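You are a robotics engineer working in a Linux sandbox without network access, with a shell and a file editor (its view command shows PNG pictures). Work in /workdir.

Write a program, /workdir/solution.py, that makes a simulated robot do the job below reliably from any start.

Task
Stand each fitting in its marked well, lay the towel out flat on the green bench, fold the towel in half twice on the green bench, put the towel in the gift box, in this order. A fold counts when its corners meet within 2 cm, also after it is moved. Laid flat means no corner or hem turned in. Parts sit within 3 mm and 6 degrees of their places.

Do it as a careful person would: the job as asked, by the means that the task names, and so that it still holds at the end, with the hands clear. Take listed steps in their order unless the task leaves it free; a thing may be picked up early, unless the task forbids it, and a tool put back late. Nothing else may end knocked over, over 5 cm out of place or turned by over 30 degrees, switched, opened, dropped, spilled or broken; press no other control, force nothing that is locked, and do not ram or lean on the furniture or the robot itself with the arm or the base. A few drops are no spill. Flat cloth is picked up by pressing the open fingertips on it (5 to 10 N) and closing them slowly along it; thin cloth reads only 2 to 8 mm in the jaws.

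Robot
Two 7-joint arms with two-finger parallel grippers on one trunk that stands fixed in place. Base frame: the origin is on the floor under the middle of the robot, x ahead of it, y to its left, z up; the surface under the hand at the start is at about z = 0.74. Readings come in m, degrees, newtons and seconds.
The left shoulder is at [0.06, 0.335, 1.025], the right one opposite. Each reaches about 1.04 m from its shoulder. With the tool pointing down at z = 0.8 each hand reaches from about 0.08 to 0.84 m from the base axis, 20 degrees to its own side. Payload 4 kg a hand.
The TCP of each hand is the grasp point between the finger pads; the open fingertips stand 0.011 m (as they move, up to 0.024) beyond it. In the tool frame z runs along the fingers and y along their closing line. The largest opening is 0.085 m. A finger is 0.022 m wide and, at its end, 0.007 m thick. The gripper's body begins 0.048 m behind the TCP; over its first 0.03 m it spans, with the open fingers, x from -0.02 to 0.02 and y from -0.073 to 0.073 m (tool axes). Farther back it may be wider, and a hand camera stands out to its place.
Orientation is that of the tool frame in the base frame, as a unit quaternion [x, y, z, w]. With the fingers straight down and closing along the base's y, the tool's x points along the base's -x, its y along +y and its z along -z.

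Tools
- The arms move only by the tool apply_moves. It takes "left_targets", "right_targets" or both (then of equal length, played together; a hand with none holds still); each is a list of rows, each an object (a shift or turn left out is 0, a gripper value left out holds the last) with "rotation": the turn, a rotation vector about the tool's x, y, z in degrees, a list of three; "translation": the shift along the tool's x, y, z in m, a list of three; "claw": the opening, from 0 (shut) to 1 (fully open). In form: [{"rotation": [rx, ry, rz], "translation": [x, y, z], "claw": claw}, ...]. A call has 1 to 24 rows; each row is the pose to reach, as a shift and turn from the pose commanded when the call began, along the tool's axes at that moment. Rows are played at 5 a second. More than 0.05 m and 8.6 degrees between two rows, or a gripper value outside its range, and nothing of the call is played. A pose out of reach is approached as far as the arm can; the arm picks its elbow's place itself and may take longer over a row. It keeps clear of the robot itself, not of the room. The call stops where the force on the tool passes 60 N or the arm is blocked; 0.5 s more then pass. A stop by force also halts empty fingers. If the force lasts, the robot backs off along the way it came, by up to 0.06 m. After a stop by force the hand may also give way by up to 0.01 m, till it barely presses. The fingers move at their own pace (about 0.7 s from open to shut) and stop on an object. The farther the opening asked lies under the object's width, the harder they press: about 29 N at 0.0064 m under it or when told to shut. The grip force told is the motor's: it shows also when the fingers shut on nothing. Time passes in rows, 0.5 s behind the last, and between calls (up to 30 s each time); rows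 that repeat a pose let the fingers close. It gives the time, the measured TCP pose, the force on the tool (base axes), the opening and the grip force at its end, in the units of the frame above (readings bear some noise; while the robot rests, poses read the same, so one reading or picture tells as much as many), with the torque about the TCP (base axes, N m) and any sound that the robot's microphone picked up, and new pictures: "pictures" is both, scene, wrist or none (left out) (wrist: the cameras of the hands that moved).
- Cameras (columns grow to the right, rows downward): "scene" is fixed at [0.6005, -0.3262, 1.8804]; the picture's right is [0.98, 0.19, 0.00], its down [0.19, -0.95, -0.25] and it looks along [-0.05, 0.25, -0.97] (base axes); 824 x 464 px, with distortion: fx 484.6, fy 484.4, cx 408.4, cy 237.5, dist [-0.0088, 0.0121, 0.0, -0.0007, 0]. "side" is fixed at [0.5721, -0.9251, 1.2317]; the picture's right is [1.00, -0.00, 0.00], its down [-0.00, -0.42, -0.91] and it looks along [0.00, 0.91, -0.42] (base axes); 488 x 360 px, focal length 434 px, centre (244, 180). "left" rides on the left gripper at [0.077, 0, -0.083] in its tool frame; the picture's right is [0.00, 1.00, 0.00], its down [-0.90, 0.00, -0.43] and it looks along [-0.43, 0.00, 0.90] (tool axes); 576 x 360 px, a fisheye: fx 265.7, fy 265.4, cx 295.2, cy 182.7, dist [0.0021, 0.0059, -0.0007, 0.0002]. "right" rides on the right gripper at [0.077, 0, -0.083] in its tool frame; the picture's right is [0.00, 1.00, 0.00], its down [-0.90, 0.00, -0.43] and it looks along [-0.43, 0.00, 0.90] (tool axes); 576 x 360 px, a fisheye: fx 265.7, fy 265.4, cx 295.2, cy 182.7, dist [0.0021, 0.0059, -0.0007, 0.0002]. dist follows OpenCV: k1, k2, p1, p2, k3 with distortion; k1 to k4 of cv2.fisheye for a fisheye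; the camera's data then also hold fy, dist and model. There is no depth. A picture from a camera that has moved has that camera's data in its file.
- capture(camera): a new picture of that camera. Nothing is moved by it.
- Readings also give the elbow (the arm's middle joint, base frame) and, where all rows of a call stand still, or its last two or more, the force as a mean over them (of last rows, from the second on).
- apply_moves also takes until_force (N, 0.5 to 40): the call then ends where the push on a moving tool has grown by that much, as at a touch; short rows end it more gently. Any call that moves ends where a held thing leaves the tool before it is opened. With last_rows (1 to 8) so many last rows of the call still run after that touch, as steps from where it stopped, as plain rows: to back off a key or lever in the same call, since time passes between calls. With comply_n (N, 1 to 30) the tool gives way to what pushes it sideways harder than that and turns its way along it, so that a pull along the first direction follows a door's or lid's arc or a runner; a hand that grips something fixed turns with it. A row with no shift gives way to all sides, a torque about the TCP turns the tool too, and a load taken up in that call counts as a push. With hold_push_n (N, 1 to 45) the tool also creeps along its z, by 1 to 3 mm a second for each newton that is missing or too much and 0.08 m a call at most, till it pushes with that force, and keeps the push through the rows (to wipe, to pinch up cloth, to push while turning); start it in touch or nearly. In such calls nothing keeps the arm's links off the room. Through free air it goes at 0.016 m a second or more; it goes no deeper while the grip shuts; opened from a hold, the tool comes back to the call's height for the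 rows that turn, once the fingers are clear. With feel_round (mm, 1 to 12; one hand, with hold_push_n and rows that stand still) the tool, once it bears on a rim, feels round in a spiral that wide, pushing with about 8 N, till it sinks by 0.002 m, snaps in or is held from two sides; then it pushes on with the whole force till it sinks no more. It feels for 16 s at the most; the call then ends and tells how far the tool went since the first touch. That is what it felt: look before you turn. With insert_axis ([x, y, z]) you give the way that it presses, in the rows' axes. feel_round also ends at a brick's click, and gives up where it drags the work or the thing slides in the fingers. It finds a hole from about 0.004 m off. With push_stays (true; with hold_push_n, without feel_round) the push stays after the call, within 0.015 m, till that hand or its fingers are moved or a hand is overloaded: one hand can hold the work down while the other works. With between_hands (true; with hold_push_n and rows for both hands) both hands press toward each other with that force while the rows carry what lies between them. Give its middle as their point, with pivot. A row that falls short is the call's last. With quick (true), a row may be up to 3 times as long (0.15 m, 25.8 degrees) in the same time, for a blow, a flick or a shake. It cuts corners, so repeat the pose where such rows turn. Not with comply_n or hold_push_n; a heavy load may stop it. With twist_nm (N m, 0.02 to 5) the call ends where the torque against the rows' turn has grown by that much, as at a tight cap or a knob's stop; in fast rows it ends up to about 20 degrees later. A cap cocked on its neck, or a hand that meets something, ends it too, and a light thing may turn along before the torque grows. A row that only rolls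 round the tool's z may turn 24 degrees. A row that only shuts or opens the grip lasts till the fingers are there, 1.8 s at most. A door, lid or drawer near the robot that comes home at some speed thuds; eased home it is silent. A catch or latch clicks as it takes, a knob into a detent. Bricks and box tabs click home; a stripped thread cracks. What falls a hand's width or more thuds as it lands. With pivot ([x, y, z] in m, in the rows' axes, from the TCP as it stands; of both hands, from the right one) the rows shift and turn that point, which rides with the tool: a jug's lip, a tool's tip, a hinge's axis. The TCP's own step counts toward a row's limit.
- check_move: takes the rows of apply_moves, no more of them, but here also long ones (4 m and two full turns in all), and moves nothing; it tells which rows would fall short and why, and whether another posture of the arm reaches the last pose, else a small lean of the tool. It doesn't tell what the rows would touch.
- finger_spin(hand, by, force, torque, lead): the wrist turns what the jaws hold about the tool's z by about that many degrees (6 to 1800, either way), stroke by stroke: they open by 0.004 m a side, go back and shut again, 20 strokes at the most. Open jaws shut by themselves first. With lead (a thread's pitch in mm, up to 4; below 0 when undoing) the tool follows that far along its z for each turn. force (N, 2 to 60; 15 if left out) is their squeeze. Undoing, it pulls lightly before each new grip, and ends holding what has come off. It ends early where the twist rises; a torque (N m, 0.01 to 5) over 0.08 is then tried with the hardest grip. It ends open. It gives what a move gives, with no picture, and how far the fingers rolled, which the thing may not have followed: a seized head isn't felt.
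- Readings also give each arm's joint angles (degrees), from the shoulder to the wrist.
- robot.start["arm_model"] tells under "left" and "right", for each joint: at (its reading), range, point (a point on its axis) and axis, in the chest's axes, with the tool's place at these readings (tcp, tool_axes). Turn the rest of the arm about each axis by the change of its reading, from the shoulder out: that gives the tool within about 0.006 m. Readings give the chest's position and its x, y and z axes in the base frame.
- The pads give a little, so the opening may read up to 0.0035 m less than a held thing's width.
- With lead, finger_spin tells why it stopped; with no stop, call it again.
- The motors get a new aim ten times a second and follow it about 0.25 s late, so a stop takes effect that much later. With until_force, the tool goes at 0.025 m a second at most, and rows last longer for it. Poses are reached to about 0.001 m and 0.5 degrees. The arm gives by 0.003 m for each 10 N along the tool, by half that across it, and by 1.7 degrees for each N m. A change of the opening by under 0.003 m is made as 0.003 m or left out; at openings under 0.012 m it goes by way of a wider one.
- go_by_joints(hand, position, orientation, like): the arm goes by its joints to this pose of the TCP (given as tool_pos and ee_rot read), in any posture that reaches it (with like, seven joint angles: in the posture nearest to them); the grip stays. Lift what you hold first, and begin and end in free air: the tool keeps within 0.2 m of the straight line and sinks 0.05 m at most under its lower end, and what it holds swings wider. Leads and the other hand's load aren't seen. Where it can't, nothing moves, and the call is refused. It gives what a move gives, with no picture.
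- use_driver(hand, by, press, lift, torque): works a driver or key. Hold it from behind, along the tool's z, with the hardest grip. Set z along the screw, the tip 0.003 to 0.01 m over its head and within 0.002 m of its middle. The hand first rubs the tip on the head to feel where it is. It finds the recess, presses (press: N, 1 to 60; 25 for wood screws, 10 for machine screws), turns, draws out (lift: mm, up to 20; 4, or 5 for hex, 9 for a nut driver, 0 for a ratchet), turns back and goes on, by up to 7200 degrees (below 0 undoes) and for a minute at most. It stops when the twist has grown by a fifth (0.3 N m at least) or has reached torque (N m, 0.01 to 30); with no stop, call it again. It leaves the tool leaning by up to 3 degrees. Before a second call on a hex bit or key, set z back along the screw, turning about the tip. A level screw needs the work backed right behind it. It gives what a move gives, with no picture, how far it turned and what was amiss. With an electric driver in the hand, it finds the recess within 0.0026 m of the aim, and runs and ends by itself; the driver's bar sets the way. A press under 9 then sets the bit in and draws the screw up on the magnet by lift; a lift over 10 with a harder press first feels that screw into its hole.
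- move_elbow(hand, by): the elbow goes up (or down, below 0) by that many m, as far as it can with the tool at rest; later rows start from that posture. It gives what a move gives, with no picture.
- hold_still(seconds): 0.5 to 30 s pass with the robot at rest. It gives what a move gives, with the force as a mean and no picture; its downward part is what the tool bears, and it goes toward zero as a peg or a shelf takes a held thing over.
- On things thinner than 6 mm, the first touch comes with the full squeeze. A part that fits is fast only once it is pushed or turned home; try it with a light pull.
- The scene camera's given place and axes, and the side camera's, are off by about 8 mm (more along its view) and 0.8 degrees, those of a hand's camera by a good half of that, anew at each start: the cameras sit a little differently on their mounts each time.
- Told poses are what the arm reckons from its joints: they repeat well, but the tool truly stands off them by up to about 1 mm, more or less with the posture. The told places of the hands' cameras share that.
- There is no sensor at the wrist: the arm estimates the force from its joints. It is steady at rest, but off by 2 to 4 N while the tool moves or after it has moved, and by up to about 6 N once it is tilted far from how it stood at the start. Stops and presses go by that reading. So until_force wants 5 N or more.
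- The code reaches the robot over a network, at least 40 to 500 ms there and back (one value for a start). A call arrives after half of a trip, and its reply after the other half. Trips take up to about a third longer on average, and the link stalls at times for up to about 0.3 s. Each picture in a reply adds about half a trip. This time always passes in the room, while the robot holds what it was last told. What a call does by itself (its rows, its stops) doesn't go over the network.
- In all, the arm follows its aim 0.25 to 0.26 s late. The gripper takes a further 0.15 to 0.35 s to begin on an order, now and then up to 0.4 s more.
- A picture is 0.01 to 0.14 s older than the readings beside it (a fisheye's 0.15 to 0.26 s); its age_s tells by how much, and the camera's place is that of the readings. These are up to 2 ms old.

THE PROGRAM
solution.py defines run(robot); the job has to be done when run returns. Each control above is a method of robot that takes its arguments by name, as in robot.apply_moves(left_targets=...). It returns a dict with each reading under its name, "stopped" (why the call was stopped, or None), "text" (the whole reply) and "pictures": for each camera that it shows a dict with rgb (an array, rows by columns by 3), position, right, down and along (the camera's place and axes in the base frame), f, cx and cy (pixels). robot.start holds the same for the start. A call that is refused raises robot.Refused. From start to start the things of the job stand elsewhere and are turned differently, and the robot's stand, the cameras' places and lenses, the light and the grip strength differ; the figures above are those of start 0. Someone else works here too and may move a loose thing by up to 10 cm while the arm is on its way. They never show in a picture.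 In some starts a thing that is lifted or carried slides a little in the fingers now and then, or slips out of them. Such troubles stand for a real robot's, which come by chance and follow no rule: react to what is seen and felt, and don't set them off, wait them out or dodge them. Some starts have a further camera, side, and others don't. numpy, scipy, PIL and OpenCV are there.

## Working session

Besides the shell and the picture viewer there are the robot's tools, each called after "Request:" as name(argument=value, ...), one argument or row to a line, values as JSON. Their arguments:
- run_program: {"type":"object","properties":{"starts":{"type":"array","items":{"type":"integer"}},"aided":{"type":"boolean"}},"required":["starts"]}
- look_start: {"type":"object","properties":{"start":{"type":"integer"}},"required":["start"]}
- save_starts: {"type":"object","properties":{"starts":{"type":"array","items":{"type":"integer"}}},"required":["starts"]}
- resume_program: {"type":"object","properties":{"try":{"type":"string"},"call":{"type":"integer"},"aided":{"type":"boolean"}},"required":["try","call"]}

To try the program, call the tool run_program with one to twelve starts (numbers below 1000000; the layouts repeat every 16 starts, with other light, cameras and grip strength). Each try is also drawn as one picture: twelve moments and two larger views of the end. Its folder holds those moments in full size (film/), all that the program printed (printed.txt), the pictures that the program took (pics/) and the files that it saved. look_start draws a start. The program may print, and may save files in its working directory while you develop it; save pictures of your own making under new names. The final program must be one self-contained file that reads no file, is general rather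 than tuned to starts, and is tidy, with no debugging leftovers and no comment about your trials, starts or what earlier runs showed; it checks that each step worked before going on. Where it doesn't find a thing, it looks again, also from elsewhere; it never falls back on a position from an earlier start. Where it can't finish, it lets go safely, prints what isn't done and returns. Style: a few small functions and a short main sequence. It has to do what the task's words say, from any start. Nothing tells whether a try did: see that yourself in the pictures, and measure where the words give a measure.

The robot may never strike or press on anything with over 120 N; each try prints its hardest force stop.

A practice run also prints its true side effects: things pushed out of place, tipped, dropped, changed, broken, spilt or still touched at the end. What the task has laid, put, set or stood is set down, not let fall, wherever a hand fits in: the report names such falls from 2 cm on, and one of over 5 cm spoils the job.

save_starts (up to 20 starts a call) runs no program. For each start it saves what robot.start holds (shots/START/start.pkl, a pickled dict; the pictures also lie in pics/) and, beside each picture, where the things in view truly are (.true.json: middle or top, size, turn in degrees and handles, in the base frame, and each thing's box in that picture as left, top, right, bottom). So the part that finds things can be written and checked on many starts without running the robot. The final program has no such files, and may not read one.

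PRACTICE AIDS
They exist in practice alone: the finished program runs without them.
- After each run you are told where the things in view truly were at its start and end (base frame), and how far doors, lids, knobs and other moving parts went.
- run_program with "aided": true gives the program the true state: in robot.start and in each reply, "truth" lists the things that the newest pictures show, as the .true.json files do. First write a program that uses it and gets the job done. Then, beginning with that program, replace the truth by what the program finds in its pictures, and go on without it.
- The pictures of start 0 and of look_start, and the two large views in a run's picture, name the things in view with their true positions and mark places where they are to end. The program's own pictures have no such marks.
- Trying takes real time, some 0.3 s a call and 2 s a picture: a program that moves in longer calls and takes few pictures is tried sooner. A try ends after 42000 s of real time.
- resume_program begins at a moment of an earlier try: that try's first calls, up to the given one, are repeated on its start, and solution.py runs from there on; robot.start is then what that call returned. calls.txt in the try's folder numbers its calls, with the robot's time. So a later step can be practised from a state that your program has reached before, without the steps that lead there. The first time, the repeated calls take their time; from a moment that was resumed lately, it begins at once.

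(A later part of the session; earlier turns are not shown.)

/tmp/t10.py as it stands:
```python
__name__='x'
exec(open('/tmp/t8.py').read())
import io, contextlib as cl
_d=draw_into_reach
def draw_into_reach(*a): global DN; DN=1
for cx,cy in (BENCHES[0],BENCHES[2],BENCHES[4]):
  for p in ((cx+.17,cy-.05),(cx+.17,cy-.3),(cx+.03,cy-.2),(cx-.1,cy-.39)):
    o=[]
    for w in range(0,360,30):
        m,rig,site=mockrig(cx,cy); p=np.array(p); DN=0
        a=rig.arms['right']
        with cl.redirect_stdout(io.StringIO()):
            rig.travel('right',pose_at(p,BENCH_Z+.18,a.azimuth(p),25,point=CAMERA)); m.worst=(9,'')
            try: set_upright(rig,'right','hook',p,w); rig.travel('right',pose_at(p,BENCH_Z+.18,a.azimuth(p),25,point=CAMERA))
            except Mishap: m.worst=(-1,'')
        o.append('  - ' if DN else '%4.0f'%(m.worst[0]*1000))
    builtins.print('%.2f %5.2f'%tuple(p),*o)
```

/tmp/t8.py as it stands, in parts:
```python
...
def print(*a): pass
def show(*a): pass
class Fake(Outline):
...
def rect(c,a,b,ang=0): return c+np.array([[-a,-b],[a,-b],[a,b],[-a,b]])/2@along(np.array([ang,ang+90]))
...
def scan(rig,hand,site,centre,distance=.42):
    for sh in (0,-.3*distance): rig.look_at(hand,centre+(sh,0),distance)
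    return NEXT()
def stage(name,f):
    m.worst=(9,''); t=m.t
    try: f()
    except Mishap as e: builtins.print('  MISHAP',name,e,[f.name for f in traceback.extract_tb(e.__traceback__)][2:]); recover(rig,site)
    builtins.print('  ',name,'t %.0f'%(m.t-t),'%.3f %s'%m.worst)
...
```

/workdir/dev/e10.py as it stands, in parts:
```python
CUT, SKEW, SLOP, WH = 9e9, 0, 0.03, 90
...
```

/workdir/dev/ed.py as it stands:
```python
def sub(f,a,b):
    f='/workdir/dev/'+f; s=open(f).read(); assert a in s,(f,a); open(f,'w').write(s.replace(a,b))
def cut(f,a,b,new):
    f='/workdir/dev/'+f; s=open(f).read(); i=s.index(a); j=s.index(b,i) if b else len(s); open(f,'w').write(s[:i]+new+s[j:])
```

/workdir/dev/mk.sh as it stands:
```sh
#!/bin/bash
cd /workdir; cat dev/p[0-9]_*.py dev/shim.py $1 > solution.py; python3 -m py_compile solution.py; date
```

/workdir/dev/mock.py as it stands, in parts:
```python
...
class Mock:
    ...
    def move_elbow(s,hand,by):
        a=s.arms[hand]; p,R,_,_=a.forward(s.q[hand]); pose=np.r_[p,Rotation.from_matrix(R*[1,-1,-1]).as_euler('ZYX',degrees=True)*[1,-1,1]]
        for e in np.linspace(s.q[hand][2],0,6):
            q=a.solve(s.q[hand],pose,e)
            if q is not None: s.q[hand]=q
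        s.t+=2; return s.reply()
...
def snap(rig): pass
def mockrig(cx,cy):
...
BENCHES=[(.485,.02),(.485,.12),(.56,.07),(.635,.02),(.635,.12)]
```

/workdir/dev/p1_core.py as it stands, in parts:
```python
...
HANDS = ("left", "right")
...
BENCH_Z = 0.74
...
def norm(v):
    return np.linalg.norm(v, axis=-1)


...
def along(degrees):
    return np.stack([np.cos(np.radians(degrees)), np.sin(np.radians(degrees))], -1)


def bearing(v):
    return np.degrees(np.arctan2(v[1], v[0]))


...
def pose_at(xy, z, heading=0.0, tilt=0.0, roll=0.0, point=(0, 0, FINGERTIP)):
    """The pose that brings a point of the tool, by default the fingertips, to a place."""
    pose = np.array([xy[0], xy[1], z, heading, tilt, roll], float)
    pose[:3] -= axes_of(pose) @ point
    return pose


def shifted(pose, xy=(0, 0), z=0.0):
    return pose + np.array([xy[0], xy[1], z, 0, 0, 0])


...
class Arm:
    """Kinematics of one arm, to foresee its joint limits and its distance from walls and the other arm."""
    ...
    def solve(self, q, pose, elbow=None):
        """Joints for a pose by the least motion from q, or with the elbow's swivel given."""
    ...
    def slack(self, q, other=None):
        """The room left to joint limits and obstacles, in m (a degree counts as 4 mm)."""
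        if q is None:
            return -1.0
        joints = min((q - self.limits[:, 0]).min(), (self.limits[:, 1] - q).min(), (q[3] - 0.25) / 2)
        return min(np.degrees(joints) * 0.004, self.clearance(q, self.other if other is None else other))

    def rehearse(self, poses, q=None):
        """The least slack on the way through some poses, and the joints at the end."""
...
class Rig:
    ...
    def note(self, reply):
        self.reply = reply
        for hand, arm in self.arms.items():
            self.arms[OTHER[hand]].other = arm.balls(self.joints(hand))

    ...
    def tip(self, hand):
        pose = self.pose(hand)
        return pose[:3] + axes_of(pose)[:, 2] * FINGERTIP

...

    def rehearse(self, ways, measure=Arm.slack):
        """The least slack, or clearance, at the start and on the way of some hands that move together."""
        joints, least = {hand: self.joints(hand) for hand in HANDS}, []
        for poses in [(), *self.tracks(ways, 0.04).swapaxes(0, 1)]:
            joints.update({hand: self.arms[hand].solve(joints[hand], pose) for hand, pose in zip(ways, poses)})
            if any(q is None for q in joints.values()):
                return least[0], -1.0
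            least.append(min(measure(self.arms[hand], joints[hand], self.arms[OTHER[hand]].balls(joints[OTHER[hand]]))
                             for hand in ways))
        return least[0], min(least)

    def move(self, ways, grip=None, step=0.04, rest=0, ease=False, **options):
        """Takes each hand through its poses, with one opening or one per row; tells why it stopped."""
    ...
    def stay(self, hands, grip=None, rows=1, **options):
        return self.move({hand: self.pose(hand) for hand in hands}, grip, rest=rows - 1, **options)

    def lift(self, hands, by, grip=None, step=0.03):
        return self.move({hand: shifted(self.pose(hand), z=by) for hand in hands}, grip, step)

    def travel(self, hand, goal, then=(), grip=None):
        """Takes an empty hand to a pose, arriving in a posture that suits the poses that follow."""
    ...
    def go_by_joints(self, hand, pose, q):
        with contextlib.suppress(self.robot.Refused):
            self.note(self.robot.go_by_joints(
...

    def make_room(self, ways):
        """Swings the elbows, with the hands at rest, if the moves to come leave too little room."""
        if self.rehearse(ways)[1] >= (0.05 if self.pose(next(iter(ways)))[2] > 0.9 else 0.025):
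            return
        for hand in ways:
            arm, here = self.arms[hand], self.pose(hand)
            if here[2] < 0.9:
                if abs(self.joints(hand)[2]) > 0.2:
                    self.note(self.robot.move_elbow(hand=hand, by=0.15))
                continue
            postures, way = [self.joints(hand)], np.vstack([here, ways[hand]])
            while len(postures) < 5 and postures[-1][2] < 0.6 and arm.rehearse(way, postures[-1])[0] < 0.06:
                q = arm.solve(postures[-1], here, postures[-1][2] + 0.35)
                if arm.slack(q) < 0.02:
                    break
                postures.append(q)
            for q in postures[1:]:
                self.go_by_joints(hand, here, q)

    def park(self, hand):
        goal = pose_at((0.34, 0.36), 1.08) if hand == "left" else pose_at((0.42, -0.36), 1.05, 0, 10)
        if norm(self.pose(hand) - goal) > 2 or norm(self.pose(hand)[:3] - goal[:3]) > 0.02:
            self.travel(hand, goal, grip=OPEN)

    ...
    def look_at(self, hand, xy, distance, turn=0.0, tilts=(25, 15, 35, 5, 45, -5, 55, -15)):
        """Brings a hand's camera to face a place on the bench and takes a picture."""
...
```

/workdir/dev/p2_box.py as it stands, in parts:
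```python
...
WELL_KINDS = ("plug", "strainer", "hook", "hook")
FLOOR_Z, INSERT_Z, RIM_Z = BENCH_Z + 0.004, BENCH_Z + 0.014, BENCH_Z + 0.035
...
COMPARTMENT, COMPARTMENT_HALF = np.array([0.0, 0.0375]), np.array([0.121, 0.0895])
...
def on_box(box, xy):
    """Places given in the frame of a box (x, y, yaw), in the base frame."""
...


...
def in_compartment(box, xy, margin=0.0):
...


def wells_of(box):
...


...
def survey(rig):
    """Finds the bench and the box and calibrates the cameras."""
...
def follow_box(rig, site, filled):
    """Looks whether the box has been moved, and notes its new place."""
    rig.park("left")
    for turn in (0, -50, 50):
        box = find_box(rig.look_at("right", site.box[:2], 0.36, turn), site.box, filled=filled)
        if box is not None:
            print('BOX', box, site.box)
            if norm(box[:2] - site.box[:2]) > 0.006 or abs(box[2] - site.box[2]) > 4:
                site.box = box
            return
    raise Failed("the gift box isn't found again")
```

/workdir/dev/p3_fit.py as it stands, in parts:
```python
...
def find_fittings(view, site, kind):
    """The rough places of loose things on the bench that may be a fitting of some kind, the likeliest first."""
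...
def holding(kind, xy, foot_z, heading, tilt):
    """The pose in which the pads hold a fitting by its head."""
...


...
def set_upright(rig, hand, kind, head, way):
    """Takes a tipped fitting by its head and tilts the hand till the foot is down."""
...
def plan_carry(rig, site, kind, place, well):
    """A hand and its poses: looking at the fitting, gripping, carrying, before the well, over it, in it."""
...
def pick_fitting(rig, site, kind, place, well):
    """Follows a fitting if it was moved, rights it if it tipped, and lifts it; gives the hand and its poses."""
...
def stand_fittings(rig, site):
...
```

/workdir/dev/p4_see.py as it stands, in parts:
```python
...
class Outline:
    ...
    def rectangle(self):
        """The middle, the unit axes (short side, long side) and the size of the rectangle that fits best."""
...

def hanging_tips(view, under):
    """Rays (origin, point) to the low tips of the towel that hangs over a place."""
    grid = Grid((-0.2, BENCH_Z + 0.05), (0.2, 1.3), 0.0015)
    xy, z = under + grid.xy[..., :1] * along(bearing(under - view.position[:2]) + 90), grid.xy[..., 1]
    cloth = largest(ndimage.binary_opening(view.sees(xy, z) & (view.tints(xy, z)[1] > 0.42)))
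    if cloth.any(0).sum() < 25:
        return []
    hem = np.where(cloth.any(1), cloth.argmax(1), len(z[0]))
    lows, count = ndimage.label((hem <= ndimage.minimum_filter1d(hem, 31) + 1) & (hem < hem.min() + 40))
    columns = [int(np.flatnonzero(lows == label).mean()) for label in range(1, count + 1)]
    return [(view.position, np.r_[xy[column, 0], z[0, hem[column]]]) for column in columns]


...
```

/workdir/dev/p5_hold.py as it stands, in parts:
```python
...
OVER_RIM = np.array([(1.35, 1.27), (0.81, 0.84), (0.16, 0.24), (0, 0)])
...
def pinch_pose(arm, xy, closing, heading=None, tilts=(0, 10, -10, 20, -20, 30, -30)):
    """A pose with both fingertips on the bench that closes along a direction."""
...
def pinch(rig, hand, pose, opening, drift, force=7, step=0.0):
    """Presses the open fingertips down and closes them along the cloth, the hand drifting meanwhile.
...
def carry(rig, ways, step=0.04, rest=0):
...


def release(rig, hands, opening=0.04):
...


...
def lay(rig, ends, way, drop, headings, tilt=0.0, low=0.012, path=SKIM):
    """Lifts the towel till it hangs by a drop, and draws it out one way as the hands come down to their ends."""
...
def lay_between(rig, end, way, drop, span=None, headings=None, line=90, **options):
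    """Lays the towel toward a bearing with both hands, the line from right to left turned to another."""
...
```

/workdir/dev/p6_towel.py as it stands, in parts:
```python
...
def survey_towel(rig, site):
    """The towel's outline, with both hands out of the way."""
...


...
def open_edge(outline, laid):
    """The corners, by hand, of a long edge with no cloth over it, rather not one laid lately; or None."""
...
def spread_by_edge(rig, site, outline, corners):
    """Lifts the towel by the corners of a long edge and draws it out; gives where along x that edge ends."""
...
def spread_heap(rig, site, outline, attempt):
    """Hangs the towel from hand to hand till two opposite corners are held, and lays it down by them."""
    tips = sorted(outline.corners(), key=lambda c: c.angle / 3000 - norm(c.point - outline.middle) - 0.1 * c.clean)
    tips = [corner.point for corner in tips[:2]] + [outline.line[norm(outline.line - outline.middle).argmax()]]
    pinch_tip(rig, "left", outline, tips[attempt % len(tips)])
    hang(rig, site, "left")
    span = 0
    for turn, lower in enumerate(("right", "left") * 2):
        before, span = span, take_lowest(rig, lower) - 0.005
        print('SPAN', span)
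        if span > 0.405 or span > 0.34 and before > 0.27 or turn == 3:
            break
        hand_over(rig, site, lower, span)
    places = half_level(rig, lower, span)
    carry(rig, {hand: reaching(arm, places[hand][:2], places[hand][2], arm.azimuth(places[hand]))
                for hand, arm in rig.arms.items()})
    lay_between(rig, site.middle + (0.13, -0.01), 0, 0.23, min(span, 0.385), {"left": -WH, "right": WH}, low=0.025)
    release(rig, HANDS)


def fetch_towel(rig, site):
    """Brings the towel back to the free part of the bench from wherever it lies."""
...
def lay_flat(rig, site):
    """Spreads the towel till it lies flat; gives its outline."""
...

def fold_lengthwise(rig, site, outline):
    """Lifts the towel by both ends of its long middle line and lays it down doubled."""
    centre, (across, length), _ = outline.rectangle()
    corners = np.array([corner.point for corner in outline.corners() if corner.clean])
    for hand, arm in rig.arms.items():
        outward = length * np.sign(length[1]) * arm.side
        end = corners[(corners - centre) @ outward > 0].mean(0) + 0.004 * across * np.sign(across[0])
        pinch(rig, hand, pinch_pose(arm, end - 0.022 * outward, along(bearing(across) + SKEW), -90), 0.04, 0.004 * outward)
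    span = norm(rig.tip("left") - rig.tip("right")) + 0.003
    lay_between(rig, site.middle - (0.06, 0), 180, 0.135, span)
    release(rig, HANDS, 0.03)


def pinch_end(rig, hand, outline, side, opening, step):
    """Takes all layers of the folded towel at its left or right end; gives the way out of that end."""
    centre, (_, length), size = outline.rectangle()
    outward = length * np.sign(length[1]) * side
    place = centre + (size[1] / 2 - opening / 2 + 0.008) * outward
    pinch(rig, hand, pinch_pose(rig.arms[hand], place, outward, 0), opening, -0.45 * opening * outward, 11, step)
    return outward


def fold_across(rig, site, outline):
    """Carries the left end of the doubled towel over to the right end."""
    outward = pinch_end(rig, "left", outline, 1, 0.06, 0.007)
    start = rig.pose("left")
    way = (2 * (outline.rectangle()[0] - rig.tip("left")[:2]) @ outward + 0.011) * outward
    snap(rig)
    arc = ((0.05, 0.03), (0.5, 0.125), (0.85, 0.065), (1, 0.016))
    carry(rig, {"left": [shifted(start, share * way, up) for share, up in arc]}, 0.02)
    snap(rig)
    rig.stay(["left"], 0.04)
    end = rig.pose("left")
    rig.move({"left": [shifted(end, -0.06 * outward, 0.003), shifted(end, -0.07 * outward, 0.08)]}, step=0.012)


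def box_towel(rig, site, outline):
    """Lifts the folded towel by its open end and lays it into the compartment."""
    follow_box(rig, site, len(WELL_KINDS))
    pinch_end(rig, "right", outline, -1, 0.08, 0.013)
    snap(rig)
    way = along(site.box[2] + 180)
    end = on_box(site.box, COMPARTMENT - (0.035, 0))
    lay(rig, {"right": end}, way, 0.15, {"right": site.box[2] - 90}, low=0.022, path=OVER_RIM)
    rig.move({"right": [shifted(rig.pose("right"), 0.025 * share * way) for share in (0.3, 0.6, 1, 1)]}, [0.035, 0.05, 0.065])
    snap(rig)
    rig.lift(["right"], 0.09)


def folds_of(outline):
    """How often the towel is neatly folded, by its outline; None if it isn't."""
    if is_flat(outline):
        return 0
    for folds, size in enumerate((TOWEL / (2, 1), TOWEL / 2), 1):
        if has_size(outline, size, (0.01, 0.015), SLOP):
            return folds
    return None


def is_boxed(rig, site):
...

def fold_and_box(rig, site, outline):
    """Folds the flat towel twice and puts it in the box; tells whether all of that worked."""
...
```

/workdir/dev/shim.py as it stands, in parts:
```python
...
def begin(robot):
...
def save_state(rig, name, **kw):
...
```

```bash
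cd /workdir/dev; python3 - <<'E'
from ed import *
sub('p4_see.py','''

def hanging_tips(''','''
    def end(self, side):
        """The middle of the rectangle's left or right short side, and the way out of it."""
        centre, (across, length), _ = self.rectangle()
        outward = length * np.sign(length[1]) * side
        aside, out = (self.line - centre) @ across, (self.line - centre) @ outward
        reach = np.median(out[(out > 0) & (np.abs(aside) < 0.03)])
        flanks = [np.median(aside[(np.abs(out - reach + 0.03) < 0.018) & (sign * aside > 0)]) for sign in (1, -1)]
        return centre + np.mean(flanks) * across + reach * outward, outward


def hanging_tips(''')
cut('p6_towel.py','def fold_lengthwise','def folds_of','''def fold_lengthwise(rig, site, outline):
    """Lifts the towel by both ends of its long middle line and lays it down doubled."""
    for hand, arm in rig.arms.items():
        end, outward = outline.end(arm.side)
        across = along(bearing(outward) - 90 * arm.side)
        pinch(rig, hand, pinch_pose(arm, end - 0.022 * outward + 0.006 * across, across, -90), 0.04, 0.004 * outward)
    span = norm(rig.tip("left") - rig.tip("right")) + 0.003
    lay_between(rig, site.middle - (0.06, 0), 180, 0.135, span)
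    release(rig, HANDS, 0.03)


def pinch_end(rig, hand, outline, opening, step):
    """Takes all layers of the folded towel at the end on a hand's side."""
    arm = rig.arms[hand]
    end, outward = outline.end(arm.side)
    pose = pinch_pose(arm, end - (opening / 2 - 0.008) * outward, outward, 0)
    pinch(rig, hand, pose, opening, -0.45 * opening * outward, 11, step)


def fold_across(rig, site, outline):
    """Carries the left end of the doubled towel over to the right end."""
    (left, outward), (right, _) = outline.end(1), outline.end(-1)
    pinch_end(rig, "left", outline, 0.06, 0.007)
    start = rig.pose("left")
    way = right - left + (2 * (left - rig.tip("left")[:2]) @ outward + 0.009) * outward
    snap(rig)
    arc = ((0.05, 0.03), (0.5, 0.125), (0.85, 0.065), (1, 0.016))
    carry(rig, {"left": [shifted(start, share * way, up) for share, up in arc]}, 0.02)
    snap(rig)
    rig.stay(["left"], 0.04)
    end = rig.pose("left")
    rig.move({"left": [shifted(end, -0.06 * outward, 0.003), shifted(end, -0.07 * outward, 0.08)]}, step=0.012)


def square_up(rig, box):
    """Nudges the towel from behind its fold till the layers of its open end lie against the box's wall."""
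    behind, pushed, eased = (pose_at(on_box(box, COMPARTMENT + (x, -0.004)), FLOOR_Z + 0.004, box[2])
                             for x in (0.103, 0.067, 0.077))
    rig.travel("right", shifted(behind, z=0.1), [behind, pushed], 0.06)
    rig.move({"right": shifted(behind, z=0.045)}, 0.06, rest=1)
    snap(rig); print('LAID')
    if not rig.move({"right": behind}, step=0.005, until_force=7):
        rig.move({"right": [pushed, pushed, eased]}, step=0.003)
    rig.lift(["right"], 0.09)


def box_towel(rig, site, outline):
    """Lifts the folded towel by its open end and lays it into the compartment."""
    follow_box(rig, site, len(WELL_KINDS))
    pinch_end(rig, "right", outline, 0.08, 0.013)
    snap(rig)
    way = along(site.box[2] + 180)
    end = on_box(site.box, COMPARTMENT - (0.039, 0))
    lay(rig, {"right": end}, way, 0.15, {"right": site.box[2] - 90}, low=0.022, path=OVER_RIM)
    rig.move({"right": [shifted(rig.pose("right"), 0.025 * share * way) for share in (0.3, 0.6, 1, 1)]}, [0.035, 0.05, 0.065])
    rig.lift(["right"], 0.09)
    square_up(rig, site.box)


''')
sub('p6_towel.py','''    rig.park("left")
    outline = scan(rig, "right", site, site.box[:2], 0.33)
    show(rig, outline)
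    return folds_of(outline) == 2 and in_compartment(site.box, outline.line, 0.006).all()''','''    follow_box(rig, site, len(WELL_KINDS))
    outline = scan(rig, "right", site, site.box[:2], 0.33)
    show(rig, outline)
    return folds_of(outline) == 2 and in_compartment(site.box, outline.line, 0.012).all()''')
sub('p6_towel.py','(0.01, 0.015), SLOP)','(0.01, 0.02), SLOP)')
sub('p6_towel.py','{"left": -WH, "right": WH}','{"left": -90, "right": 90}')
sub('p2_box.py','> 0.006 or abs(box[2]','> 0.005 or abs(box[2]')
E
cat > e8.py <<'E'
START = int(os.getcwd().split('start')[-1].split('_')[0])
CUT, SLOP = 900, 0.03
def tip_one(rig, site, kind, tilt, turn):
    rig.park('left')
    place = find_fittings(rig.look_at('right', site.bench[0] + (0.68, 0.3) * np.ptp(site.bench, axis=0), 0.36), site, kind)[0]
    hand, poses = pick_fitting(rig, site, kind, place, wells_of(site.box)[0])
    h = rig.pose(hand)[3]
    rig.move({hand: holding(kind, place, BENCH_Z + 0.03, h + turn, min(poses[0][4] + tilt, 80))})
    rig.stay([hand], 0.06); rig.lift([hand], 0.08)
    print('TIPPED', kind)
def run(robot):
    spy, rig = begin(robot)
    try:
        site = survey(rig)
        print('bench', site.bench.ravel(), 'box', site.box, 'fix', rig.camera_fix)
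        if START % 16 in (0, 2, 10):
            try: tip_one(rig, site, 'strainer', 60, (30, 0, -30)[START % 3])
            except (Mishap, IndexError) as e: print('TIPFAIL', e)
        try: stand_fittings(rig, site)
        except Failed as e: print('FAILED', e); builtins.print('FAILED', e)
        snap(rig)
        save_state(rig, 'fit', bench=site.bench, box=site.box)
        o = lay_flat(rig, site); snap(rig)
        save_state(rig, 'flat', bench=site.bench, box=site.box)
        print('RESULT', fold_and_box(rig, site, o))
        for hand in HANDS: rig.park(hand)
        snap(rig)
    except (Failed, Mishap) as e:
        builtins.print('FAILED', e); print('FAILED', e)
    finally:
        pickle.dump(spy.log, open('log.pkl', 'wb'))
E
cat > /tmp/t9.py <<'E'
__name__='x'
exec(open('/tmp/t8.py').read())
CUT=1e9; SLOP=.03
Fake.middle=property(lambda s:s.grid.xy[s.mask].mean(0)); Fake.hem=lambda s,*a:1; Fake.hidden=property(lambda s:np.zeros(len(s.line),bool))
follow_box=lambda rig,site,n:(rig.park('left'),rig.look_at('right',site.box[:2],.36))
for cx,cy in [BENCHES[int(k)] for k in sys.argv[1]]:
    m,rig,site=mockrig(cx,cy); builtins.print(cx,cy); B=m.bench
    if 'h' in sys.argv[2]:
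      for Ls in ([.15,.3,.36,.43],[.25,.43],[.43]):
        st={'k':0,'up':'left'}
        def hanging_tips(v,u):
            up='left' if rig.tip('left')[2]>rig.tip('right')[2] else 'right'
            if up!=st['up']: st['k']+=1; st['up']=up
            return [(v.position,rig.tip(up)+(.01,-.02,-Ls[st['k']]-.02))]
        NEXT=lambda:Fake(rect(site.middle+(.05,0),.15,.15,20),B)
        stage('heap%s'%Ls,lambda:spread_heap(rig,site,survey_towel(rig,site),0))
    if 'e' in sys.argv[2]:
      for sg in (1,-1):
        g=site.middle+(.13,-.01); NEXT=lambda:Fake([g+(0,-.23*sg),g+(0,.23*sg),g+(-.21,.085*sg)][::sg],B)
        stage('W',lambda:(lambda o:spread_by_edge(rig,site,o,open_edge(o,[])))(survey_towel(rig,site)))
      for ang in (-15,15):
        NEXT=lambda:Fake(rect(site.middle,.27,.4,ang),B)
        stage('edge',lambda:(lambda o:spread_by_edge(rig,site,o,open_edge(o,[.5+ang*.01])))(survey_towel(rig,site)))
    if 'f' in sys.argv[2]:
      NEXT=lambda:Fake(rect(site.middle,.27,.4,5),B)
      stage('fold1',lambda:fold_lengthwise(rig,site,survey_towel(rig,site)))
      NEXT=lambda:Fake(rect(site.middle,.135,.4,3),B)
      stage('fold2',lambda:fold_across(rig,site,survey_towel(rig,site)))
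      NEXT=lambda:Fake(rect(site.middle-(0,.1),.135,.2,5),B)
      stage('box',lambda:(lambda o:(box_towel(rig,site,o),builtins.print(is_boxed(rig,site)),rig.park('right')))(survey_towel(rig,site)))
      NEXT=lambda:Fake(rect(site.box[:2]+(0,.04),.2,.135,5),B)
      stage('fetch',lambda:(survey_towel(rig,site),fetch_towel(rig,site)))
    if 'u' in sys.argv[2]:
      rig.park('left')
      for p,w in ((np.array((cx+.2,cy-.05)),20),(np.array((cx+.2,cy-.3)),180),(np.array((cx+.05,cy-.38)),-100),(np.array((cx+.05,cy)),130)):
        stage('upright',lambda:set_upright(rig,'right','plug',p,w))
        for i in (0,3):
            h,ps=plan_carry(rig,site,'plug',p,wells_of(site.box)[i]); builtins.print('     ',h,'%.3f'%rig.arms[h].rehearse(ps)[0],ps[-1][3:5].round(),len(ps))
E
(python3 /tmp/t9.py 012 hef > /tmp/m1.txt 2>&1 &  python3 /tmp/t9.py 34 hef > /tmp/m2.txt 2>&1; wait); cut -c1-170 /tmp/m1.txt /tmp/m2.txt
```

```text
0.485 0.02
   heap[0.15, 0.3, 0.36, 0.43] t 117 0.015 lay<lay_between
  MISHAP heap[0.25, 0.43] a move would leave an arm no room ['spread_heap', 'lay_between', 'lay', 'carry', 'move']
   heap[0.25, 0.43] t 88 0.023 recover<stage
   heap[0.43] t 62 0.036 travel<look_at
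   W t 53 0.051 travel<look_at
   W t 59 0.020 lay<lay_between
   edge t 56 0.017 travel<look_at
   edge t 52 0.045 travel<look_at
   fold1 t 40 0.039 travel<look_at
   fold2 t 28 0.030 pinch<pinch_end
False
   box t 51 0.025 travel<park
   fetch t 36 0.019 travel<pinch
0.485 0.12
   heap[0.15, 0.3, 0.36, 0.43] t 121 0.044 lift<release
   heap[0.25, 0.43] t 82 0.029 find_lowest<take_lowest
   heap[0.43] t 57 0.037 travel<look_at
   W t 54 0.054 travel<pinch
   W t 58 0.020 lay<lay_between
   edge t 57 0.040 travel<pinch
   edge t 56 0.051 travel<pinch
   fold1 t 48 0.058 travel<look_at
   fold2 t 29 0.031 pinch<pinch_end
False
   box t 52 0.033 travel<look_at
   fetch t 45 0.026 lift<release
0.56 0.07
   heap[0.15, 0.3, 0.36, 0.43] t 116 0.052 take_lowest<spread_heap
    lay<lay_between 0.000 jump7 ('l', [54, -25, 49, 118, 19, 79, 79]) ('r', [82, 15, 29, 91, -7, 76, 38])
  MISHAP heap[0.25, 0.43] a move would leave an arm no room ['spread_heap', 'lay_between', 'lay', 'carry', 'move']
   heap[0.25, 0.43] t 99 0.000 lay<lay_between
   heap[0.43] t 63 0.044 travel<look_at
   W t 50 0.063 unpinch<spread_by_edge
   W t 57 0.021 lay<lay_between
   edge t 57 0.023 travel<look_at
   edge t 50 0.048 pinch<pinch_corner
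   fold1 t 41 0.067 lay<lay_between
   fold2 t 28 0.031 pinch<pinch_end
False
   box t 50 0.051 travel<look_at
   fetch t 35 0.062 travel<look_at
0.635 0.02
   heap[0.15, 0.3, 0.36, 0.43] t 116 0.040 lay<lay_between
    lay<lay_between 0.007 jump6 ('l', [58, -14, 52, 115, 12, 75, 80]) ('r', [72, 13, 27, 94, -6, 75, 46])
    lay<lay_between 0.009 jump11 ('l', [20, 59, 47, 75, -44, 64, 122]) ('r', [36, 63, 24, 53, -23, 68, 74])
   heap[0.25, 0.43] t 103 0.007 lay<lay_between
   heap[0.43] t 66 0.059 hang<spread_heap
   W t 51 0.058 unpinch<spread_by_edge
   W t 57 0.020 lay<lay_between
   edge t 55 0.050 travel<look_at
   edge t 50 0.040 pinch<pinch_corner
   fold1 t 38 0.066 lay<lay_between
   fold2 t 31 0.031 pinch<pinch_end
False
   box t 49 0.029 travel<look_at
   fetch t 32 0.052 travel<park
0.635 0.12
   heap[0.15, 0.3, 0.36, 0.43] t 121 0.046 lay<lay_between
   heap[0.25, 0.43] t 94 0.024 travel<take_lowest
   heap[0.43] t 65 0.061 hang<spread_heap
   W t 53 0.043 travel<pinch
   W t 58 0.022 lay<lay_between
   edge t 57 0.051 travel<look_at
   edge t 54 0.048 pinch<pinch_corner
   fold1 t 39 0.066 lay<lay_between
   fold2 t 32 0.031 pinch<pinch_end
False
   box t 51 0.054 travel<look_at
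   fetch t 32 0.041 lift<release
```

```bash
cd /workdir/dev; sed 's/for Ls in (\[.15,.3,.36,.43\],\[.25,.43\],\[.43\])/for Ls in ([.15,.3,.36,.43],[.25,.43])/' /tmp/t9.py > /tmp/t10.py; python3 /tmp/t10.py 2 h V | cut -c1-150 | tail -42
```

```text
    travel<look_at 0.097 jump5 ('l', [30, -12, 8, 117, 2, 60, -1])
    travel<pinch 0.111 jump6 ('l', [16, 36, 19, 92, -13, 55, -57])
    pinch<pinch_tip 0.129 jump4 ('l', [14, 42, 17, 96, -16, 44, -55])
    pinch<pinch_tip 0.129 jump1 ('l', [14, 46, 16, 97, -18, 40, -54])
    pinch<pinch_tip 0.129 jump0 ('l', [14, 46, 16, 97, -18, 40, -54])
    pinch<pinch_tip 0.134 jump1 ('l', [14, 45, 16, 97, -17, 41, -54])
    hang<spread_heap 0.070 jump6 ('l', [28, 16, 9, 55, -3, 75, -23])
    hang<spread_heap 0.072 jump3 ('l', [31, 16, 2, 50, -2, 54, 1])
    travel<take_lowest 0.114 jump14 ('r', [-19, 49, -13, 88, -77, 68, 133])
    find_lowest<take_lowest 0.135 jump0 ('r', [-19, 49, -13, 88, -77, 68, 133])
    find_lowest<take_lowest 0.138 jump6 ('r', [-21, 38, -16, 106, -81, 66, 141])
    take_lowest<spread_heap 0.074 jump4 ('l', [31, 13, 1, 70, -2, 38, 2])
    find_lowest<take_lowest 0.135 jump6 ('r', [-19, 49, -13, 88, -77, 68, 133])
    find_lowest<take_lowest 0.138 jump6 ('r', [-21, 38, -16, 106, -81, 66, 141])
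    find_lowest<take_lowest 0.131 jump7 ('r', [-21, 45, -13, 87, -76, 69, 128])
    find_lowest<take_lowest 0.157 jump6 ('r', [-23, 33, -15, 104, -80, 67, 134])
    take_lowest<spread_heap 0.124 jump3 ('r', [-10, 41, -17, 90, -83, 57, 127])
    take_lowest<spread_heap 0.124 jump0 ('r', [-10, 41, -17, 90, -83, 57, 127])
    hand_over<spread_heap 0.107 jump16 ('l', [-13, 19, -21, 76, -54, 51, 74]) ('r', [-10, 24, -7, 68, -61, 70, 82])
    hand_over<spread_heap 0.109 jump0 ('l', [-13, 19, -21, 76, -54, 51, 74])
    JOINTS left [  1.  17.  -1.  77. -62.  56.  78.]
    JOINTS left [ 15.  17.  19.  78. -69.  61.  80.]
    JOINTS left [ 28.  19.  39.  78. -76.  67.  82.]
    hand_over<spread_heap 0.055 jump9 ('l', [14, 24, 37, 113, -98, 80, 130])
    hang<hand_over 0.078 jump14 ('r', [32, 14, 8, 53, -5, 53, 3])
    travel<take_lowest 0.063 jump5 ('l', [13, 44, 31, 106, -106, 85, 141])
    find_lowest<take_lowest 0.089 jump0 ('l', [13, 44, 31, 106, -106, 85, 141])
    find_lowest<take_lowest 0.096 jump5 ('l', [20, 33, 31, 121, -107, 81, 146])
    find_lowest<take_lowest 0.106 jump5 ('l', [14, 52, 29, 103, -111, 86, 146])
    find_lowest<take_lowest 0.088 jump6 ('l', [20, 43, 29, 120, -112, 84, 153])
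    take_lowest<spread_heap 0.096 jump3 ('l', [26, 50, 25, 100, -120, 73, 140])
    take_lowest<spread_heap 0.138 jump0 ('l', [26, 50, 25, 100, -120, 73, 140])
    spread_heap<<lambda> 0.066 jump15 ('l', [37, 45, 58, 47, -41, 92, 19]) ('r', [20, 16, 14, 51, -7, 73, 4])
    JOINTS right [ 31.  17.  34.  52. -17.  74.   9.]
    JOINTS right [ 42.  19.  54.  52. -28.  76.  14.]
    lay<lay_between 0.000 jump7 ('l', [54, -25, 49, 118, 19, 79, 79]) ('r', [82, 15, 29, 91, -7, 76, 38])
  MISHAP heap[0.25, 0.43] a move would leave an arm no room ['spread_heap', 'lay_between', 'lay', 'carry', 'move']
    recover<stage 0.015 jump5 ('l', [39, 13, 71, 68, -16, 98, 42]) ('r', [65, 20, 41, 57, -17, 88, 22])
    recover<stage 0.046 jump7 ('l', [20, 42, 48, 112, -44, 46, 69]) ('r', [59, 49, 31, 84, -29, 55, 34])
    release<recover 0.046 jump0 ('l', [20, 42, 48, 112, -44, 46, 69]) ('r', [59, 49, 31, 84, -29, 55, 34])
    lift<release 0.046 jump4 ('l', [26, 34, 57, 106, -33, 58, 60]) ('r', [60, 42, 34, 79, -24, 66, 31])
   heap[0.25, 0.43] t 99 0.000 lay<lay_between
```

```bash
cd /workdir/dev; cat /tmp/b1.py; python3 - <<'E'
from ed import *
sub('p1_core.py','''    def rehearse(self, ways, measure=Arm.slack):
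        """The least slack, or clearance, at the start and on the way of some hands that move together."""
        joints, least = {hand: self.joints(hand) for hand in HANDS}, []
''','''    def rehearse(self, ways, measure=Arm.slack, elbows=()):
        """The least slack, or clearance, at the start and on the way of some hands that move together."""
        joints, least = {hand: self.joints(hand) for hand in HANDS}, []
        for hand, elbow in zip(ways, elbows):
            joints[hand] = self.arms[hand].solve(joints[hand], self.pose(hand), elbow)
            if joints[hand] is None:
                return -1.0, -1.0
''')
cut('p1_core.py','    def make_room(','    def park(','''    def make_room(self, ways):
        """Swings the elbows, with the hands at rest, if the moves to come leave too little room."""
        best = self.rehearse(ways)[1], ()
        if min(self.pose(hand)[2] for hand in ways) < 0.9:
            for hand in ways:
                if best[0] < 0.025 and abs(self.joints(hand)[2]) > 0.2:
                    self.note(self.robot.move_elbow(hand=hand, by=0.15))
            return
        for elbows in itertools.product((0.25, 0.55, -0.05, 0.85), repeat=len(ways)):
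            if best[0] < 0.05:
                best = max(best, (self.rehearse(ways, elbows=elbows)[1] - 0.005, elbows))
        for hand, elbow in sorted(zip(ways, best[1]), key=lambda entry: entry[1] - self.joints(entry[0])[2]):
            arm, here, q = self.arms[hand], self.pose(hand), self.joints(hand)
            for swivel in np.linspace(q[2], elbow, int(abs(elbow - q[2]) / 0.35 + 1.7))[1:]:
                q = arm.solve(q, here, swivel)
                if arm.slack(q) < 0.01:
                    break
                self.go_by_joints(hand, here, q)

''')
E
time (python3 /tmp/t9.py 012 he > /tmp/m1.txt 2>&1 &  python3 /tmp/t9.py 34 he > /tmp/m2.txt 2>&1; wait); cut -c1-170 /tmp/m1.txt /tmp/m2.txt
```

```text
exec(open('/workdir/dev/mock.py').read())
NAMES='u2 u3 elbow f1 f2 f3 wrist tcp fin fin b1 b2 b3 cam'.split()
def explain(rig,ways):
    J={h:rig.joints(h) for h in HANDS}; worst=(9,)
    for k,poses in enumerate([(),*rig.tracks(ways,.04).swapaxes(0,1)]):
        J.update({h:rig.arms[h].solve(J[h],p) for h,p in zip(ways,poses)})
        if any(q is None for q in J.values()): return 'unreachable',k,[np.round(p,2) for p in poses]
        for h in ways:
            a=rig.arms[h]; own=a.balls(J[h]); oth=rig.arms[OTHER[h]].balls(J[OTHER[h]])
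            ap=norm(own[:,None,:3]-oth[:,:3])-own[:,3:]-oth[:,3]; i,j=np.unravel_index(ap.argmin(),ap.shape)
            w=(a.walls-own[:,:2]-own[:,3:]).min(1); z=own[:7,2]-BENCH_Z-.11
            for c in ((ap.min(),h,NAMES[i],NAMES[j]),(w.min(),h,'wall',NAMES[w.argmin()]),(z.min(),h,'low',NAMES[z.argmin()])):
                if c[0]<worst[0]: worst=(round(c[0],3),*c[1:],k,np.degrees(J[h]).round().astype(int).tolist())
    return worst
old=Rig.move
def mv(s,ways,*a,**k):
    builtins.print('     ',s.robot.who(),explain(s,ways)); return old(s,ways,*a,**k)
def at(st,n):
    S=pickle.load(open(f'/workdir/runs/011_start{st}/fit.pkl','rb')); log=dict(pickle.load(open(f'/workdir/runs/011_start{st}/log.pkl','rb')))
    Rig.move=old; b=S['bench']; m,rig,site=mockrig(b[1,0]-.3,b[1,1]-.465); L=log[n]
    for h in HANDS: m.q[h]=np.radians(L[h+'_joint angles']); m.w[h]=L[h+'_width']; rig.heading[h]=0
    rig.note(m.reply()); Rig.move=mv; builtins.print(st,n,[(rig.tip(h).round(2).tolist(),np.round(L[h+'_joint angles']).astype(int).tolist()) for h in HANDS]); return m,rig,site
WH=90
def go(f):
    try: f()
    except Mishap as e: builtins.print('      MISHAP',e)
if __name__=='__main__':
  for st,n in ((2,164),(4,227),(4,495),(12,173),(13,242)):
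    m,rig,site=at(st,n); lo=min(HANDS,key=lambda h:rig.tip(h)[2]); go(lambda:hand_over(rig,site,lo,norm(rig.tip('left')-rig.tip('right'))))
  for st,n in ((4,451),(5,465),(6,211),(13,201)):
    m,rig,site=at(st,n); p=rig.pose('left'); l=p[:3]+axes_of(p)[:,2]*.008
    W={"left":[facing(rig.arms["left"],l-(0,0,d),.1) for d in (.03,.15)]}; rig.make_room(W); go(lambda:rig.move(W))
  for st,n in ((6,422),(7,218),(11,135)):
    m,rig,site=at(st,n); go(lambda:hang(rig,site,'left'))
0.485 0.02
   heap[0.15, 0.3, 0.36, 0.43] t 131 0.053 take_lowest<spread_heap
   heap[0.25, 0.43] t 84 0.032 hand_over<spread_heap
   heap[0.43] t 57 0.047 travel<look_at
   W t 53 0.046 travel<look_at
   W t 51 0.020 lay<lay_between
   edge t 53 0.040 travel<pinch
   edge t 52 0.041 unpinch<spread_by_edge
0.485 0.12
   heap[0.15, 0.3, 0.36, 0.43] t 106 0.044 lift<release
   heap[0.25, 0.43] t 83 0.030 find_lowest<take_lowest
   heap[0.43] t 57 0.035 travel<look_at
   W t 54 0.054 travel<pinch
   W t 50 0.020 lay<lay_between
   edge t 53 0.040 travel<pinch
   edge t 53 0.050 travel<pinch
0.56 0.07
   heap[0.15, 0.3, 0.36, 0.43] t 118 0.052 take_lowest<spread_heap
   heap[0.25, 0.43] t 78 0.041 find_lowest<take_lowest
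   heap[0.43] t 60 0.060 travel<look_at
   W t 52 0.063 unpinch<spread_by_edge
   W t 47 0.021 lay<lay_between
   edge t 53 0.049 travel<look_at
   edge t 50 0.051 pinch<pinch_corner
0.635 0.02
   heap[0.15, 0.3, 0.36, 0.43] t 118 0.049 travel<take_lowest
   heap[0.25, 0.43] t 98 0.040 hand_over<spread_heap
   heap[0.43] t 56 0.059 hang<spread_heap
   W t 51 0.058 unpinch<spread_by_edge
   W t 49 0.020 lay<lay_between
   edge t 60 0.048 pinch<pinch_corner
   edge t 50 0.040 pinch<pinch_corner
0.635 0.12
   heap[0.15, 0.3, 0.36, 0.43] t 114 0.053 take_lowest<spread_heap
   heap[0.25, 0.43] t 84 0.049 find_lowest<take_lowest
   heap[0.43] t 60 0.061 hang<spread_heap
   W t 53 0.043 travel<pinch
   W t 50 0.022 lay<lay_between
   edge t 53 0.051 travel<look_at
   edge t 51 0.050 pinch<pinch_corner
real	0m34.548s
user	0m53.550s
sys	0m0.288s
```

```bash
cd /workdir/dev; python3 /tmp/b1.py 2>&1 | cut -c1-140; ./mk.sh dev/e8.py; python3 -m pyflakes ../solution.py 2>&1 | head
```

```text
2 164 [([0.61, -0.07, 1.23], [20, 12, -19, 86, 11, 23, -8]), ([0.64, -0.06, 1.02], [2, 40, 9, 102, -96, 73, 140])]
      hand_over<<lambda> (np.float64(0.084), 'left', 'wall', 'elbow', 4, [-5, 21, -17, 90, -68, 45, 94])
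      hand_over<<lambda> (np.float64(0.09), 'left', 'wall', 'elbow', 0, [-3, 16, -13, 80, -59, 54, 77])
      hand_over<<lambda> (np.float64(0.045), 'left', 'wall', 'wrist', 6, [-20, 21, -14, 114, -90, 61, 132])
      hang<hand_over (np.float64(0.13), 'right', 'wall', 'fin', 0, [3, 17, 18, 78, -70, 78, 89])
4 227 [([0.66, -0.07, 1.23], [28, 17, -8, 80, 7, 24, -6]), ([0.69, -0.02, 1.05], [-8, 42, -14, 88, -85, 58, 127])]
      hand_over<<lambda> (np.float64(0.034), 'left', 'tcp', 'cam', 0, [44, 16, 14, 80, -12, 24, 9])
      hand_over<<lambda> (np.float64(0.079), 'left', 'wall', 'elbow', 0, [-8, 23, -24, 71, -50, 50, 70])
      hand_over<<lambda> (np.float64(0.062), 'left', 'wall', 'wrist', 3, [3, 15, 13, 96, -85, 67, 106])
      hang<hand_over (np.float64(0.184), 'right', 'wall', 'fin', 0, [27, 30, 62, 70, -92, 94, 88])
4 495 [([0.66, -0.07, 1.31], [15, 19, -29, 64, 19, 40, -11]), ([0.7, -0.09, 1.07], [-7, 38, -2, 90, -89, 65, 126])]
      hand_over<<lambda> (np.float64(0.094), 'left', 'wall', 'elbow', 8, [-3, 20, -12, 73, -57, 53, 74])
      hand_over<<lambda> (np.float64(0.095), 'left', 'wall', 'elbow', 0, [-2, 20, -11, 73, -57, 53, 74])
      hand_over<<lambda> (np.float64(0.042), 'left', 'wall', 'elbow', 6, [-21, 24, -16, 109, -91, 58, 130])
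      hang<hand_over (np.float64(0.186), 'right', 'wall', 'fin', 0, [5, 22, 23, 71, -73, 79, 86])
12 173 [([0.66, -0.06, 1.23], [26, 16, -10, 80, 8, 24, -6]), ([0.69, -0.14, 1.02], [-16, 42, -9, 97, -90, 62, 136])]
      hand_over<<lambda> (np.float64(0.067), 'left', 'wall', 'elbow', 11, [-9, 22, -25, 72, -49, 50, 70])
      hand_over<<lambda> (np.float64(0.068), 'left', 'wall', 'elbow', 1, [-9, 22, -24, 72, -50, 50, 70])
      hand_over<<lambda> (np.float64(0.047), 'left', 'wall', 'wrist', 3, [16, 15, 30, 97, -88, 72, 107])
      hang<hand_over (np.float64(0.134), 'right', 'wall', 'fin', 0, [4, 22, 22, 71, -73, 79, 86])
13 242 [([0.66, -0.02, 1.31], [6, 16, -35, 68, 20, 39, -12]), ([0.59, 0.04, 1.01], [2, 42, -7, 99, -91, 63, 139])]
      hand_over<<lambda> (np.float64(0.124), 'left', 'wall', 'wrist', 5, [-2, 11, 3, 90, -68, 56, 87])
      hand_over<<lambda> (np.float64(0.151), 'left', 'wall', 'u2', 1, [2, 17, 3, 78, -64, 57, 78])
      hand_over<<lambda> (np.float64(0.057), 'left', 'wall', 'wrist', 3, [-13, 12, 3, 100, -83, 67, 107])
      hang<hand_over (np.float64(0.178), 'right', 'wall', 'fin', 0, [11, 25, 27, 68, -76, 80, 86])
4 451 [([0.67, 0.02, 1.26], [-16, 23, -34, 72, -44, 47, 67]), ([0.67, -0.15, 1.26], [-14, 22, -4, 71, -63, 71, 83])]
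      <lambda><go (np.float64(0.05), 'left', 'wall', 'wrist', 6, [13, 24, 29, 110, -98, 75, 129])
5 465 [([0.62, 0.02, 1.26], [-17, 17, -32, 81, -52, 49, 74]), ([0.62, -0.15, 1.26], [-2, 16, 15, 79, -69, 78, 89])]
      <lambda><go (np.float64(0.043), 'left', 'wall', 'wrist', 3, [18, 11, 33, 103, -86, 74, 109])
6 211 [([0.67, 0.02, 1.26], [-16, 23, -36, 72, -43, 46, 67]), ([0.67, -0.15, 1.26], [-2, 21, 14, 72, -70, 76, 86])]
      <lambda><go (np.float64(0.051), 'left', 'wall', 'wrist', 3, [16, 15, 30, 97, -88, 72, 107])
13 201 [([0.67, 0.07, 1.26], [-23, 21, -36, 76, -46, 48, 69]), ([0.67, -0.1, 1.26], [-16, 25, -18, 67, -56, 67, 80])]
      <lambda><go (np.float64(0.063), 'left', 'wall', 'wrist', 6, [-4, 21, 13, 112, -94, 70, 131])
6 422 [([0.6, 0.42, 0.75], [16, 54, 14, 85, 25, 48, -115]), ([0.42, -0.36, 1.05], [7, -1, 12, 103, 0, 68, 5])]
      hang<<lambda> (np.float64(0.031), 'left', 'wall', 'cam', 0, [16, 54, 14, 85, 25, 48, -115])
7 218 [([0.6, 0.49, 0.75], [8, 53, 13, 87, 28, 43, -109]), ([0.42, -0.36, 1.05], [17, -1, 23, 104, -1, 67, 6])]
      hang<<lambda> (np.float64(0.05), 'left', 'wall', 'cam', 0, [8, 53, 13, 87, 28, 43, -109])
11 135 [([0.57, 0.45, 0.75], [11, 54, 11, 85, 25, 53, -123]), ([0.42, -0.36, 1.05], [22, -1, 28, 104, 0, 68, 5])]
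      hang<<lambda> (np.float64(0.045), 'left', 'wall', 'cam', 0, [11, 54, 11, 85, 25, 53, -123])
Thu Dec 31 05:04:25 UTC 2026
python3.13: No module named pyflakes
```

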